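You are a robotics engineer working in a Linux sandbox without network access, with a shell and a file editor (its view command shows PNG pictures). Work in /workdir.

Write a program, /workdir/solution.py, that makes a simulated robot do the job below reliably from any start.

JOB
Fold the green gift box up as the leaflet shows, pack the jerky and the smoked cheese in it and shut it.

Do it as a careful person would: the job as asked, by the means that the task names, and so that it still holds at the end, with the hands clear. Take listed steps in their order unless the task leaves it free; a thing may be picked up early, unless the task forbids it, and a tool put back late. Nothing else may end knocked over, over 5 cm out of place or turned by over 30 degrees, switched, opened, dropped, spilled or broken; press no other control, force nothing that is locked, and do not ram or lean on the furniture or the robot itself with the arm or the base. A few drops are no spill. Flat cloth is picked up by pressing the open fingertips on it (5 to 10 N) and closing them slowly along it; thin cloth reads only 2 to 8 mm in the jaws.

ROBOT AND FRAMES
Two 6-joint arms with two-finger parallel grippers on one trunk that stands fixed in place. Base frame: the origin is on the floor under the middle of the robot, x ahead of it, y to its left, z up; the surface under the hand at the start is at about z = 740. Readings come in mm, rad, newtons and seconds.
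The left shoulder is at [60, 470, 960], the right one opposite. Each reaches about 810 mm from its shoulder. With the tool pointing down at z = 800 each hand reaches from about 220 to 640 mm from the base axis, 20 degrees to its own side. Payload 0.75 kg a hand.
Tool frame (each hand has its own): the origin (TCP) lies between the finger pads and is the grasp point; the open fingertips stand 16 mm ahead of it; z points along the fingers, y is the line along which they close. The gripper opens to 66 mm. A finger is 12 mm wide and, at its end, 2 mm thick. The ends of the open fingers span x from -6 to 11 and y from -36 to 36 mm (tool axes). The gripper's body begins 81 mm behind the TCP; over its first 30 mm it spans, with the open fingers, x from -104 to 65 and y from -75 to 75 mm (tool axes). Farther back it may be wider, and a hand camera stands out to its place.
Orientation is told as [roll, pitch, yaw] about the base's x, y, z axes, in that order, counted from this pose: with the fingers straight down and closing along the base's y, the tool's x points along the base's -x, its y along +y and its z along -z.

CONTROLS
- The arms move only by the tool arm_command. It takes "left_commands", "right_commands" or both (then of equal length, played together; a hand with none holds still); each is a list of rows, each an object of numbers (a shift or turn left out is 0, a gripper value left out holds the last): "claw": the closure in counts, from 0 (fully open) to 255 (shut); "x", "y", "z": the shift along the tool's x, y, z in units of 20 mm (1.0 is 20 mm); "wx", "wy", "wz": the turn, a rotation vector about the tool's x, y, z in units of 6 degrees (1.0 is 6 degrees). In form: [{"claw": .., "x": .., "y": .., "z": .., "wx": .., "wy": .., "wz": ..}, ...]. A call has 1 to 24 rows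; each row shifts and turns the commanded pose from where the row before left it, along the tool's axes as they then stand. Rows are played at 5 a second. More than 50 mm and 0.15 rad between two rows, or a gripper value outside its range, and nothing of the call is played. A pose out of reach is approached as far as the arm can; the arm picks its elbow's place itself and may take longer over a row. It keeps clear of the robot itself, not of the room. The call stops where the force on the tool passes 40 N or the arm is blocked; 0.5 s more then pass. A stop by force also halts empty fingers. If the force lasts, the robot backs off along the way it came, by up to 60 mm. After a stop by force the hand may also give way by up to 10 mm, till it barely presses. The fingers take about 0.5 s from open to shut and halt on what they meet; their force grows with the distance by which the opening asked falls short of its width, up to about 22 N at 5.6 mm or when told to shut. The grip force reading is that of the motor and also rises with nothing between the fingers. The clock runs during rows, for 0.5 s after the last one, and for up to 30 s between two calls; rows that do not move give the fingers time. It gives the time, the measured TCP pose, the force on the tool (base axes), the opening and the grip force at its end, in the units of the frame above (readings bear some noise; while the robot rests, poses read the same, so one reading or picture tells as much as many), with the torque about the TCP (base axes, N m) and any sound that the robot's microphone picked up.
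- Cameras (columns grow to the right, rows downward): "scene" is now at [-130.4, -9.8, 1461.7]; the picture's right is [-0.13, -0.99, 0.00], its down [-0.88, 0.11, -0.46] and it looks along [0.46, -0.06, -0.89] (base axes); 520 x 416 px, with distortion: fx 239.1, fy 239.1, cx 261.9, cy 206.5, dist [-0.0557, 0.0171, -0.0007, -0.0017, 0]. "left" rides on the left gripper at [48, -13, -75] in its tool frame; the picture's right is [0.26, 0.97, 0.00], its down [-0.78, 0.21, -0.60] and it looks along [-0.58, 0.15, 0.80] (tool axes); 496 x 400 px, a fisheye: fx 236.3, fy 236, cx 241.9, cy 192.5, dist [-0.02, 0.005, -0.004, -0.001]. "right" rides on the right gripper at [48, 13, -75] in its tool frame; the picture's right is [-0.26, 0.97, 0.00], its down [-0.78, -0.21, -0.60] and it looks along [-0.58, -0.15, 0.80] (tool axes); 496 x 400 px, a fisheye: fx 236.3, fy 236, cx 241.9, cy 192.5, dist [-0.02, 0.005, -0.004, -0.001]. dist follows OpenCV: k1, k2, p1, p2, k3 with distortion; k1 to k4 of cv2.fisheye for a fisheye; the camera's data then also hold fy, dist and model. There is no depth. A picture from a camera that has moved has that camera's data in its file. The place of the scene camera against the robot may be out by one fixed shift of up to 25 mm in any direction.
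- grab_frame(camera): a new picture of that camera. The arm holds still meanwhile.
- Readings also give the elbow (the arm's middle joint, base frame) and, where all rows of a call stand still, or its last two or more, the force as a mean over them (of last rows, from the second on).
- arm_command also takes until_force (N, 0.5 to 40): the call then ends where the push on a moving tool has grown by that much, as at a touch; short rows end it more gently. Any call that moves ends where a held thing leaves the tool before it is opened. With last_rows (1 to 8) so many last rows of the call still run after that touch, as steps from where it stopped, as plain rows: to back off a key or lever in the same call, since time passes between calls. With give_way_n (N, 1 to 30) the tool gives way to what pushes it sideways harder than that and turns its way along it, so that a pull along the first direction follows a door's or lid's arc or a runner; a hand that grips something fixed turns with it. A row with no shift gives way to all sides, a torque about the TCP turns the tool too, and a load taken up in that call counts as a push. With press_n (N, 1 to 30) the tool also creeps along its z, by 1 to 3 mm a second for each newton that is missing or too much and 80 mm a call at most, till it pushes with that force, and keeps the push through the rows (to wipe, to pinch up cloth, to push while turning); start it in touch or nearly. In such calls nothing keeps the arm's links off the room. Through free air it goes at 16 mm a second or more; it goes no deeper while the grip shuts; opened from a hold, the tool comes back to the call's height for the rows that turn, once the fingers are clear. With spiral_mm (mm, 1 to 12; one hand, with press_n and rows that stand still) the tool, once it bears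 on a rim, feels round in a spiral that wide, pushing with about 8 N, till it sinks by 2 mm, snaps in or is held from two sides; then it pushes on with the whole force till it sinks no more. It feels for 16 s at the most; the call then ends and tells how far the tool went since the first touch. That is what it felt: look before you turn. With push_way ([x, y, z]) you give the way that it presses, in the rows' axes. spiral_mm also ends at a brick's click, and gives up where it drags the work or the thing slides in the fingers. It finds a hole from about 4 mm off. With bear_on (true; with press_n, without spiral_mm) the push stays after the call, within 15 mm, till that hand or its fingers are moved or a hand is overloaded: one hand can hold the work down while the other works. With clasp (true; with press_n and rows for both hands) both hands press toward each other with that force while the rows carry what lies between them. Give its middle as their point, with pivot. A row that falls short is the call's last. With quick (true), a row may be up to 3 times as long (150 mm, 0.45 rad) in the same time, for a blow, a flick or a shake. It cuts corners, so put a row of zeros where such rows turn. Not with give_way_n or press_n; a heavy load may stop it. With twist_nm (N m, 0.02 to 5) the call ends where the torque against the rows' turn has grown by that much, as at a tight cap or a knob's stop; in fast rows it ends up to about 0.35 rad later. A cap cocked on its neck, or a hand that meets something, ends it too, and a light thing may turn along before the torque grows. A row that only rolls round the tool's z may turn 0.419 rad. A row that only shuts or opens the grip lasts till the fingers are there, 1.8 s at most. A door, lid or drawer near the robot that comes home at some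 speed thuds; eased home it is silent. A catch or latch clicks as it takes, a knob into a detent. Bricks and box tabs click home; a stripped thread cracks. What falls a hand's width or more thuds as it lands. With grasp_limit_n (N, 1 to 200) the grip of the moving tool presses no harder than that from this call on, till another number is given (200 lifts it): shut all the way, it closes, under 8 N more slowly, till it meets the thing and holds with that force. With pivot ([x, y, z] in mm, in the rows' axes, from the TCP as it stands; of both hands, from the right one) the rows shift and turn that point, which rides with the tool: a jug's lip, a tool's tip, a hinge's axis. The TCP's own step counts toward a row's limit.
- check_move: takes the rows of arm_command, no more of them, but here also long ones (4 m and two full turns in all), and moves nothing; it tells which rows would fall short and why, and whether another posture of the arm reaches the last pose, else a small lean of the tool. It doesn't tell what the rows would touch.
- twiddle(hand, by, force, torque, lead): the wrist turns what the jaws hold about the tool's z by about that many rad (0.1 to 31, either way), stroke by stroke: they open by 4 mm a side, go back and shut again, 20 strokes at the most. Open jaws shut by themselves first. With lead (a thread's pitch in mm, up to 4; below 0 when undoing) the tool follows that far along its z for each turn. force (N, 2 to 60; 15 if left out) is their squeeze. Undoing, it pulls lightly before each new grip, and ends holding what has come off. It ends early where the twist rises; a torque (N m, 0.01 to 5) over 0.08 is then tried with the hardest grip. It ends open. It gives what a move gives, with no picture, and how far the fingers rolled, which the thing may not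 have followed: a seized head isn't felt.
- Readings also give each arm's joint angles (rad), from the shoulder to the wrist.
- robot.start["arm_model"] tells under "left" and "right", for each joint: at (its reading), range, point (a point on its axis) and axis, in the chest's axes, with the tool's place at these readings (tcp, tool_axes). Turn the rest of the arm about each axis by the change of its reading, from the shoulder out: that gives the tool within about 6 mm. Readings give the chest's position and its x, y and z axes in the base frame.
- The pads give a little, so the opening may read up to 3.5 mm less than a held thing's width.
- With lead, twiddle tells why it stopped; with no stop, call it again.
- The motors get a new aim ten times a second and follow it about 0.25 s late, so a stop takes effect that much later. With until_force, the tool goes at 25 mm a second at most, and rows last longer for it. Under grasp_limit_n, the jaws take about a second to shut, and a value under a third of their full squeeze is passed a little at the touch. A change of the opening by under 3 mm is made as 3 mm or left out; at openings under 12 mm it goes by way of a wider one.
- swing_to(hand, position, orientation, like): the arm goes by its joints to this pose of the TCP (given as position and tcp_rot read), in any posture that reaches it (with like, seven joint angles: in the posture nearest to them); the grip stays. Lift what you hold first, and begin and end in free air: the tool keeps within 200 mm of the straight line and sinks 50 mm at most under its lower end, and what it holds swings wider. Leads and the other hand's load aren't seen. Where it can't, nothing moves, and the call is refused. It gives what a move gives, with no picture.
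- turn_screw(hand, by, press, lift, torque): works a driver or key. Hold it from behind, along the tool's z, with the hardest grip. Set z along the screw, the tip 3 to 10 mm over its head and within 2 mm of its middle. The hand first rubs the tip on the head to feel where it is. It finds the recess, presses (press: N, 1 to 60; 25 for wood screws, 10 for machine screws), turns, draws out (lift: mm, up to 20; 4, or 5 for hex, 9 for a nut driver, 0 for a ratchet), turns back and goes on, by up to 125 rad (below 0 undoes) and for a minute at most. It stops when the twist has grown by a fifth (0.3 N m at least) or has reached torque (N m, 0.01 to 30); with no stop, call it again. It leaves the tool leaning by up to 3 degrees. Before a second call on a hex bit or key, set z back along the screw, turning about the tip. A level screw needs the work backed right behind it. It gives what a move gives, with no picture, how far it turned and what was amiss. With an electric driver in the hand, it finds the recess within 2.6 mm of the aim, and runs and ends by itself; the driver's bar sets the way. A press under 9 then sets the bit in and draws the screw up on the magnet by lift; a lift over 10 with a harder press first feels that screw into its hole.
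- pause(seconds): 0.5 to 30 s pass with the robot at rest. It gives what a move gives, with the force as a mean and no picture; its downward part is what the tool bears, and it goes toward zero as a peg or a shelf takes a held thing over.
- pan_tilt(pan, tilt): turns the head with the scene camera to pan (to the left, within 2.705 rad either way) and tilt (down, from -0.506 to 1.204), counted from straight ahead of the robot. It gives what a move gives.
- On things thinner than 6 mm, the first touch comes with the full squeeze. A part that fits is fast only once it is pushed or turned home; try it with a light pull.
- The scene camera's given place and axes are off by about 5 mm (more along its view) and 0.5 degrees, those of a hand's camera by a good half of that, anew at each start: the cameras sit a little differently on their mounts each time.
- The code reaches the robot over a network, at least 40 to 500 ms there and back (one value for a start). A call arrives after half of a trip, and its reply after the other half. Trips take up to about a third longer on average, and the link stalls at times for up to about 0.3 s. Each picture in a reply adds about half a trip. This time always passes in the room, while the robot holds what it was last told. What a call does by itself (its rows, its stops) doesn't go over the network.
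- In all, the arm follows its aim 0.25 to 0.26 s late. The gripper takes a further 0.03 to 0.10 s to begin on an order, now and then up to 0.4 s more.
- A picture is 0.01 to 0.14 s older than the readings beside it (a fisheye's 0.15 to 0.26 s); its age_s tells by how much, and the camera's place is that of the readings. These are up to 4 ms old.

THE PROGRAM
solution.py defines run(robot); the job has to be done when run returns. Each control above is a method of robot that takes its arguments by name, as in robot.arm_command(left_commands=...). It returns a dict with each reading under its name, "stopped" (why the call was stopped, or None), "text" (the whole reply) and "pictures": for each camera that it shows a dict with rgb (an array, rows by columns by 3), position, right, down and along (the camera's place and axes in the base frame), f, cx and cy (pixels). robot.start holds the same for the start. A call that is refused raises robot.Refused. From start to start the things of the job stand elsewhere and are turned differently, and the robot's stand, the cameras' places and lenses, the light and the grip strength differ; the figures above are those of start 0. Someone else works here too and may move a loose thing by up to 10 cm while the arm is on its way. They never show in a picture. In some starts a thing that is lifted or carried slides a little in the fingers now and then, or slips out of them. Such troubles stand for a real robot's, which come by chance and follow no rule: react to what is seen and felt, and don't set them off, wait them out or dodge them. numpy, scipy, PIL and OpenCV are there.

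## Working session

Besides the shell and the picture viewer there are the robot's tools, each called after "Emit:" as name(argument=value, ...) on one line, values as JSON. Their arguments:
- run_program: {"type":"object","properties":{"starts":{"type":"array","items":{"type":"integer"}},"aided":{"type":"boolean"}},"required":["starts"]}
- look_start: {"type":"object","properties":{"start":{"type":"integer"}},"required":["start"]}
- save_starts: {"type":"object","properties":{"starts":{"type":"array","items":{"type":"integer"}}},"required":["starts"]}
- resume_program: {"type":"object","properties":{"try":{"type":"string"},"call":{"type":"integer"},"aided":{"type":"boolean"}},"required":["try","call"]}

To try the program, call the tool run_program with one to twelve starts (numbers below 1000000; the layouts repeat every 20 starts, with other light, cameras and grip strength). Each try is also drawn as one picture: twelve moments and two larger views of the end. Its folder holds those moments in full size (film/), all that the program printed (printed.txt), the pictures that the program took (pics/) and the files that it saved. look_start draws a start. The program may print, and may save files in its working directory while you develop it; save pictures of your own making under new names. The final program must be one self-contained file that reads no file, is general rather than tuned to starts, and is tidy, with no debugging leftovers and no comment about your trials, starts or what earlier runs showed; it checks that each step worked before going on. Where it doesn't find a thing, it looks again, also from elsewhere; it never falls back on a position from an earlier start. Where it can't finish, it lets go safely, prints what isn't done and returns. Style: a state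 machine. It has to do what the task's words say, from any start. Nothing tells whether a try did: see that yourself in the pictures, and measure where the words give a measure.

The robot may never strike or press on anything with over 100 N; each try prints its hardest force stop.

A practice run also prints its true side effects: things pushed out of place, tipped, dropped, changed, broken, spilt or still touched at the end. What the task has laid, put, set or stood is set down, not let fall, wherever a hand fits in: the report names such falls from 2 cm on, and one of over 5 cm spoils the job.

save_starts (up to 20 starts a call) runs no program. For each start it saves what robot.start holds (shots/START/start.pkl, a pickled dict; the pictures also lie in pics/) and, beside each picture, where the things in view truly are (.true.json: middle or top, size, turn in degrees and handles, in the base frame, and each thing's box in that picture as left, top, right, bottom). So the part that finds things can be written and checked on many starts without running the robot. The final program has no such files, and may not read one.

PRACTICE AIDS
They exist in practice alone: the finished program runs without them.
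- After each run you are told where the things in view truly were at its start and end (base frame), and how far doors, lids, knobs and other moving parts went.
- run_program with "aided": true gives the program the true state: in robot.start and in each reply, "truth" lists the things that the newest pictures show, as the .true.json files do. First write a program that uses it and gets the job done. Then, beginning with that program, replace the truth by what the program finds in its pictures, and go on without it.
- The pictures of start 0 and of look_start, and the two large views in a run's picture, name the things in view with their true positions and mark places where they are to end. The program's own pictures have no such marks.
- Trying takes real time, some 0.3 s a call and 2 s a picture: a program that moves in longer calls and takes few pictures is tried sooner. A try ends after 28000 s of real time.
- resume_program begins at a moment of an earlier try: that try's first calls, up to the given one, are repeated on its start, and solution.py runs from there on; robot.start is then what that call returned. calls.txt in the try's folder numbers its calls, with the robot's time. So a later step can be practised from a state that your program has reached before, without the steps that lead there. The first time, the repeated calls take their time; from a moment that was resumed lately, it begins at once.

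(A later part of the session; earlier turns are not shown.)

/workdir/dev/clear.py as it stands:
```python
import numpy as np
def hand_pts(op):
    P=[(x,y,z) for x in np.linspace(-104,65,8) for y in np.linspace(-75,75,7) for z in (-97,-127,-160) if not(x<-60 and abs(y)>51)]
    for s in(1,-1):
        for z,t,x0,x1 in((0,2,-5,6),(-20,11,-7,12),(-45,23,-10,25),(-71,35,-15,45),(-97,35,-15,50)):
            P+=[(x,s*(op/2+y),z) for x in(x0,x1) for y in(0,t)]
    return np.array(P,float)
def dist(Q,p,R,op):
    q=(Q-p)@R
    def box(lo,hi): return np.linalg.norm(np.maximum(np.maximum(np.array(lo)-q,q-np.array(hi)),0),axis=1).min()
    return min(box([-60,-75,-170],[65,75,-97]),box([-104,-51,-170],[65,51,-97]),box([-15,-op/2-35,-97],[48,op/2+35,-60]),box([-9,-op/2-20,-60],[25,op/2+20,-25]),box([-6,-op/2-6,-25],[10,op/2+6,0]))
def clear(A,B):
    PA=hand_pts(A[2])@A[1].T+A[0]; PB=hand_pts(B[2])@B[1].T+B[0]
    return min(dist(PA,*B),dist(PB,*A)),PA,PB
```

```bash
cd /workdir; ls dev; wc -l dev/*.py; cat solution.py
```

```text
__pycache__
an1.py
an2.py
an3.py
an4.py
an5.py
an6.py
an7.py
an8.py
an9.py
cal0.pkl
cal0.py
cam.py
clear.py
dry.py
geo.py
lib0.py
lib1.py
lib2.py
lib3.py
mont.py
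resume.txt
s1.py
stage_front.py
stage_sides_ears.py
   17 dev/an1.py
   12 dev/an2.py
   15 dev/an3.py
   74 dev/an4.py
   24 dev/an5.py
   11 dev/an6.py
   21 dev/an7.py
   18 dev/an8.py
   26 dev/an9.py
   26 dev/cal0.py
   20 dev/cam.py
   14 dev/clear.py
   20 dev/dry.py
   16 dev/geo.py
   43 dev/lib0.py
  120 dev/lib1.py
  358 dev/lib2.py
  114 dev/lib3.py
   21 dev/mont.py
   17 dev/s1.py
   10 dev/stage_front.py
   16 dev/stage_sides_ears.py
 1013 total
import sys; sys.path.insert(0,'/workdir/dev')
from lib3 import *
class X(B3):
    def call(s,f,**kw):
        r=B3.call(s,f,**kw)
        if 'heard' in r.get('text',''): print('  HEARD',s.n,r['text'].split('heard')[1][:40])
        if f=='arm_command' and s.n<278: print(list(r.get('pictures',{}).keys()))
        return r
def run(robot):
    s=X(robot,pickle.load(open('/workdir/dev/cal0.pkl','rb'))); L,R=s.L,s.R; s.watch='B Lid Fl T I'.split(); s.rebox()
    def K(v,z,el,f=0*Z): O=frame(-dirv(el),-np.cross(U,dirv(el))); return (v*V+z*Z+33*O[:,1],O,f,0)
    def T(th,along,el,f=0*Z):
        p=s.lid(90,90-th,134.7+along)-2.5*np.cross(U,dirv(180-th)); return K(p[1],p[2],el,f)
    s.both([T(12,52,55,-3*Z)]*3,[s.C(0,-80,66,58,0),s.C(0,-110,75,58,0)],step=12); s.show('let go',L,R)
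    O=lean(-90,30,V); s.go(R,[([0,-100,125],O),([0,-58,105],O),([0,-60,70],O,-2*Z)]); s.show('hold',R)
    s.lift(L,60); s.look('left'); s.show('Loff',R)
    for z in (66,61,58,55,52):
        s.go(R,[([0,-62,z],O,-4*Z)],step=4,wait=3); s.show('press',R)
        s.go(R,[([0,-62,z+14],O)],step=4,wait=3); s.call('pause',seconds=2); s.show('ease',R)
    s.lift(R,50)
    for i in range(2): s.call('pause',seconds=25); s.look('right'); s.show('rest'); print(s.ang('Lid'))
```

```bash
cd /workdir; cat dev/lib0.py dev/lib1.py
```

```text
import numpy as np, os, sys, json, pickle
from scipy.spatial.transform import Rotation as Rot
R0=np.diag([-1.,1,-1])
def pose(r,h):
    return np.array(r[h+'_position'],float), Rot.from_euler('xyz',r[h+'_tcp_rot']).as_matrix()@R0
def ori(r,p,y): return Rot.from_euler('xyz',[r,p,y],degrees=True).as_matrix()@R0
def rows_to(p0,R0_,p1,R1,step=40,astep=0.13):
    rv=Rot.from_matrix(R0_.T@R1).as_rotvec()
    n=int(max(1,np.ceil(np.linalg.norm(p1-p0)/step),np.ceil(np.linalg.norm(rv)/astep)))
    rows=[];R=R0_.copy()
    for i in range(n):
        d=R.T@(p1-p0)/n/20; w=np.degrees(rv/n)/6
        rows.append(dict(x=d[0],y=d[1],z=d[2],wx=w[0],wy=w[1],wz=w[2]))
        R=R@Rot.from_rotvec(rv/n).as_matrix()
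    return [{k:float(v) for k,v in r.items()} for r in rows]
IDX=[0,1,3,4,5,6]
class Kin:
    def __init__(s,m):
        s.at=np.array(m['at'])[IDX]; s.pt=np.array(m['point'])[IDX]+[0,0,960]; s.ax=np.array(m['axis'])[IDX]
        s.ax/=np.linalg.norm(s.ax,axis=1)[:,None]
        s.rng=np.array(m['range'])[IDX]; s.p=np.array(m['tcp'])+[0,0,960]
        U,_,V=np.linalg.svd(np.array(m['tool_axes']).T); s.R=U@V
    def fk(s,q,jac=False):
        R=np.eye(3);t=np.zeros(3);A=[];P=[]
        for a,p,d in zip(s.ax,s.pt,q-s.at):
            A.append(R@a);P.append(R@p+t)
            K=np.array([[0,-a[2],a[1]],[a[2],0,-a[0]],[-a[1],a[0],0]])
            Q=np.eye(3)+np.sin(d)*K+(1-np.cos(d))*K@K
            t=t+R@(p-Q@p);R=R@Q
        p=R@s.p+t;R=R@s.R
        if not jac: return p,R
        A=np.array(A);P=np.array(P)
        return p,R,np.vstack([np.cross(A,p-P).T,A.T]),P
    def ik(s,p,R,q,it=60):
        q=np.array(q,float);W=np.array([1,1,1,200,200,200.])
        for i in range(it):
            p0,R0_,J,_=s.fk(q,True)
            e=np.r_[p-p0,Rot.from_matrix(R@R0_.T).as_rotvec()]*W
            if np.linalg.norm(e)<0.01:break
            J=J*W[:,None]
            d=np.linalg.solve(J.T@J+np.eye(6)*(4+np.linalg.norm(e)*10),J.T@e)
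            q=np.clip(q+d/max(1,np.abs(d).max()/0.3),s.rng[:,0],s.rng[:,1])
        return q,np.linalg.norm(e)
from lib0 import *
from clear import clear
from scipy.spatial.transform import Slerp
np.set_printoptions(precision=1,suppress=True,linewidth=200)
KP=np.array([43,265,227,78,37,10.4])
FRIC=np.array([4,11.5,9,2,2,4])*1e-3
SHORT={'left side':'Ls','right side':'Rs','left front ear':'LFe','right front ear':'RFe','left back ear':'LBe','right back ear':'RBe','front wall':'F','wall top':'T','inner wall':'I','back wall':'B','lid':'Lid','left lid wing':'Lw','right lid wing':'Rw','lid flap':'Fl'}
def unit(v): v=np.array(v,float); return v/np.linalg.norm(v)
def frame(z,y):
    z=unit(z); y=np.array(y,float); y=unit(y-z*(y@z)); return np.stack([np.cross(y,z),y,z],1)
class Arm:
    def __init__(s,name,r,model,cal):
        s.name=name; s.k=Kin(model); s.dq=cal[:6]; s.shift=cal[12:15]
        s.read(r); s.cmd=pose(r,name); s.qd=s.q.copy(); s.dir=np.zeros(6); s.bias=np.array([0,-5.5,0,0,0,0])*1e-3; s.claw=0; s.push=np.zeros(3)
    def read(s,r):
        s.q=np.array(r[s.name+'_joint angles'])[IDX]; s.q=s.k.ik(*pose(r,s.name),s.q)[0]
        s.open=r[s.name+'_opening']; s.F=np.array(r.get(s.name+'_mean force',r[s.name+'_ft_force']))
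    def tip(s,q=None):
        p,R=s.k.fk((s.q if q is None else q)+s.dq); return p+s.shift+16*R[:,2],R
    def goal(s): return s.tip(s.qd)
    def row(s,p,R,push=None,claw=None):
        if push is not None: s.push=np.array(push,float)
        q,e=s.k.ik(p-16*R[:,2]-s.shift,R,s.qd+s.dq); q=q-s.dq
        if e>8: raise RuntimeError(f'UNREACH {s.name} {p} {e}')
        d=q-s.qd; s.qd=q
        if not getattr(s,'frozen',False): s.dir=np.clip(s.dir+d/0.0015,-1,1)
        return s.row_q(claw)
    def sag(s,p,R,J,P):
        g=np.cross(J[3:].T,p-100*R[:,2]-P)[:,2]/100
        e=g*[0,2.61,3.0,6.74,2.32,0]+s.dir*(np.array([4.6,.2,6.2,2.1,1.8,5.2])+np.abs(g)*[0,2.54,.51,0,0,0])
        e[1]+=2.6*np.cross(J[3:,1],P[2]-P[1])[2]/100
        return e*1e-3
    def row_q(s,claw=None):
        p,R,J,P=s.k.fk(s.qd,True); Jt=(J[:3]+np.cross(J[3:].T,16*R[:,2]).T)/1000
        p1,R1=s.k.fk(s.qd+s.sag(p,R,J,P)+Jt.T@s.push/KP); p0,R0_=s.cmd
        d=R0_.T@(p1-p0); w=Rot.from_matrix(R0_.T@R1).as_rotvec(); k=max(1,np.linalg.norm(d)/49,np.linalg.norm(w)/0.148); d=d/k; w=w/k
        s.cmd=(p0+R0_@d,R0_@Rot.from_rotvec(w).as_matrix()); d=d/20; w=np.degrees(w)/6
        if claw is not None: s.claw=claw
        return dict(x=float(d[0]),y=float(d[1]),z=float(d[2]),wx=float(w[0]),wy=float(w[1]),wz=float(w[2]),claw=float(s.claw))
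def line(a,b,step,astep=0.1):
    rv=Rot.from_matrix(a[1].T@b[1]).as_rotvec()
    n=int(max(1,np.ceil(np.linalg.norm(b[0]-a[0])/step),np.ceil(np.linalg.norm(rv)/astep)))
    return [(a[0]+(b[0]-a[0])*t,a[1]@Rot.from_rotvec(rv*t).as_matrix()) for t in np.arange(1,n+1)/n]
class Bot:
    def __init__(s,robot,cal=None):
        s.robot=robot; r=robot.start; s.n=0; s.T={}; s.pics=[]
        if 'arm_model' in r and r['clock']==0:
            s.arms={h:Arm(h,r,r['arm_model'][h],cal[h]) for h in('left','right')}; s.truth(r)
            b=s.T['green gift box']; s.setbox(b['centre'],b['yaw'])
        else:
            src=open('/workdir/dev/resume.txt').read().split()
            st=pickle.load(open(f'/workdir/runs/{src[0]}/state_{src[1]}.pkl','rb')); s.__dict__.update(st)
        s.L=s.arms['left']; s.R=s.arms['right']
    def mark(s,tag):
        pickle.dump({k:v for k,v in s.__dict__.items() if k not in('robot','pics')},open(f'state_{s.n}.pkl','wb')); print('MARK',tag,s.n)
    def setbox(s,c,yaw): s.c=np.array([c[0],c[1],740.]); s.Rb=Rot.from_euler('z',yaw,degrees=True).as_matrix()
    def rebox(s): b=s.T['green gift box']; s.setbox(b['centre'],b['yaw'])
    def W(s,p,R): return s.c+s.Rb@np.array(p,float), s.Rb@R
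    def B(s,p): return s.Rb.T@(p-s.c)
    def truth(s,r):
        for t in r.get('truth',[]): s.T[t['name']]=t
        s.seen=[t['name'] for t in r.get('truth',[])]
    def call(s,f,**kw):
        r=getattr(s.robot,f)(**kw); s.n+=1; s.truth(r)
        if 'left_position' in r:
            for a in s.arms.values(): a.read(r)
            s.last=r
        return r
    def play(s,paths,wait=1,**kw):
        n=max(len(p) for p in paths.values()); i=0; again=0
        while i<n:
            m=min(20,n-i); use=list(s.arms.values()) if again else list(paths)
            rows={a.name+'_commands':[] for a in use}; worst=99; low=99; undo=[]
            for j in range(i,i+m):
                for a in use: rows[a.name+'_commands'].append(a.row(*paths[a][j]) if a in paths and j<len(paths[a]) else a.row_q())
                undo.append([(a.qd.copy(),a.dir.copy()) for a in use])
                c,PA,PB=clear(*[(*a.goal(),66*(1-a.claw/255)) for a in s.arms.values()]); worst=min(worst,c); low=min(low,PA[:144,2].min()-740,PB[:144,2].min()-740)
            if worst<12 or low<10: print(f'CLEAR call {s.n+1} hands {worst:.0f} table {low:.0f}')
            if i+m==n:
                for a in use: rows[a.name+'_commands']+=[a.row_q() for _ in range(wait)]
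            r=s.call('arm_command',**rows,**kw)
            if r['stopped']:
                print('STOP',r['stopped'][:90])
                for a in s.arms.values(): a.cmd=pose(r,a.name)
                if 'left the tool' in r['stopped'] and again<6:
                    k=min(m,int(r['stopped'].split('row ')[1].split()[0]))-1; again+=1; i+=k
                    for a,(q,d) in zip(use,undo[k]): a.qd,a.dir=q,d
                    continue
                for a in s.arms.values(): a.qd=a.q.copy(); a.dir*=0; a.push=np.zeros(3); a.frozen=False
                break
            i+=m
        return r
    def go(s,a,pts,step=30,claw=None,wait=1,**kw):
        cur=a.goal(); P=[]
        f0=a.push
        for p,R,*f in pts:
            nx=s.W(p,R); Q=line(cur,nx,step); cur=nx
            f1=s.Rb@np.array(f[0],float) if f else np.zeros(3)
            Q+=[Q[-1]]*int(max(0,np.ceil(np.linalg.norm(f1-f0)/2.5)-len(Q)))
            P+=[(p,R,f0+(f1-f0)*(i+1)/len(Q)) for i,(p,R) in enumerate(Q)]; f0=f1
        if claw is not None: a.claw=claw
        return s.play({a:P},wait,**kw)
    def trim(s,a,n=1):
        for i in range(n):
            s.call('pause',seconds=0.5)
            e=a.qd-a.q; a.bias+=e
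            r=s.call('arm_command',**{a.name+'_commands':[a.row_q(),{},{}]})
    def home(s,a):
        p,R=a.k.fk(a.q); p=p+[0,0,12]
        r=s.call('swing_to',hand=a.name,position=p.tolist(),orientation=Rot.from_matrix(R@R0).as_euler('xyz').tolist())
        a.cmd=(p,R); a.qd=a.q.copy(); a.push=np.zeros(3); a.frozen=False
    def look(s,cam):
        r=s.call('grab_frame',camera=cam); return r['pictures'][cam]
    def show(s,tag,*arms,qe=False):
        t=f'{s.n:3d} {tag:8s}'
        for a in arms: t+=f' {a.name[0]} tip{s.B(a.tip()[0])} e{s.Rb.T@(a.tip()[0]-a.goal()[0])} F{(s.Rb.T@a.F).round().astype(int)} o{a.open:.0f}'+(f' qe{((a.k.ik(*a.cmd,a.q)[0]-a.q)*1000).round().astype(int)}' if qe else '')
        b=s.T['green gift box']; t+=f" box{s.B(np.array(b['centre'])).round().astype(int)} y{b['yaw']:.0f} t{b['tilt']:.0f} "
        t+=' '.join(f"{v}={s.T[k]['now']:.0f}"+('' if k in s.seen else '?') for k,v in ((('green gift box '+k),v) for k,v in SHORT.items()) if k in s.T and abs(s.T[k]['now'])>1.5 and (v in getattr(s,'watch',v)))
        snd=[l for l in s.last['text'].split('\n') if 'sound' in l or 'click' in l]
        print(t,*snd)
```

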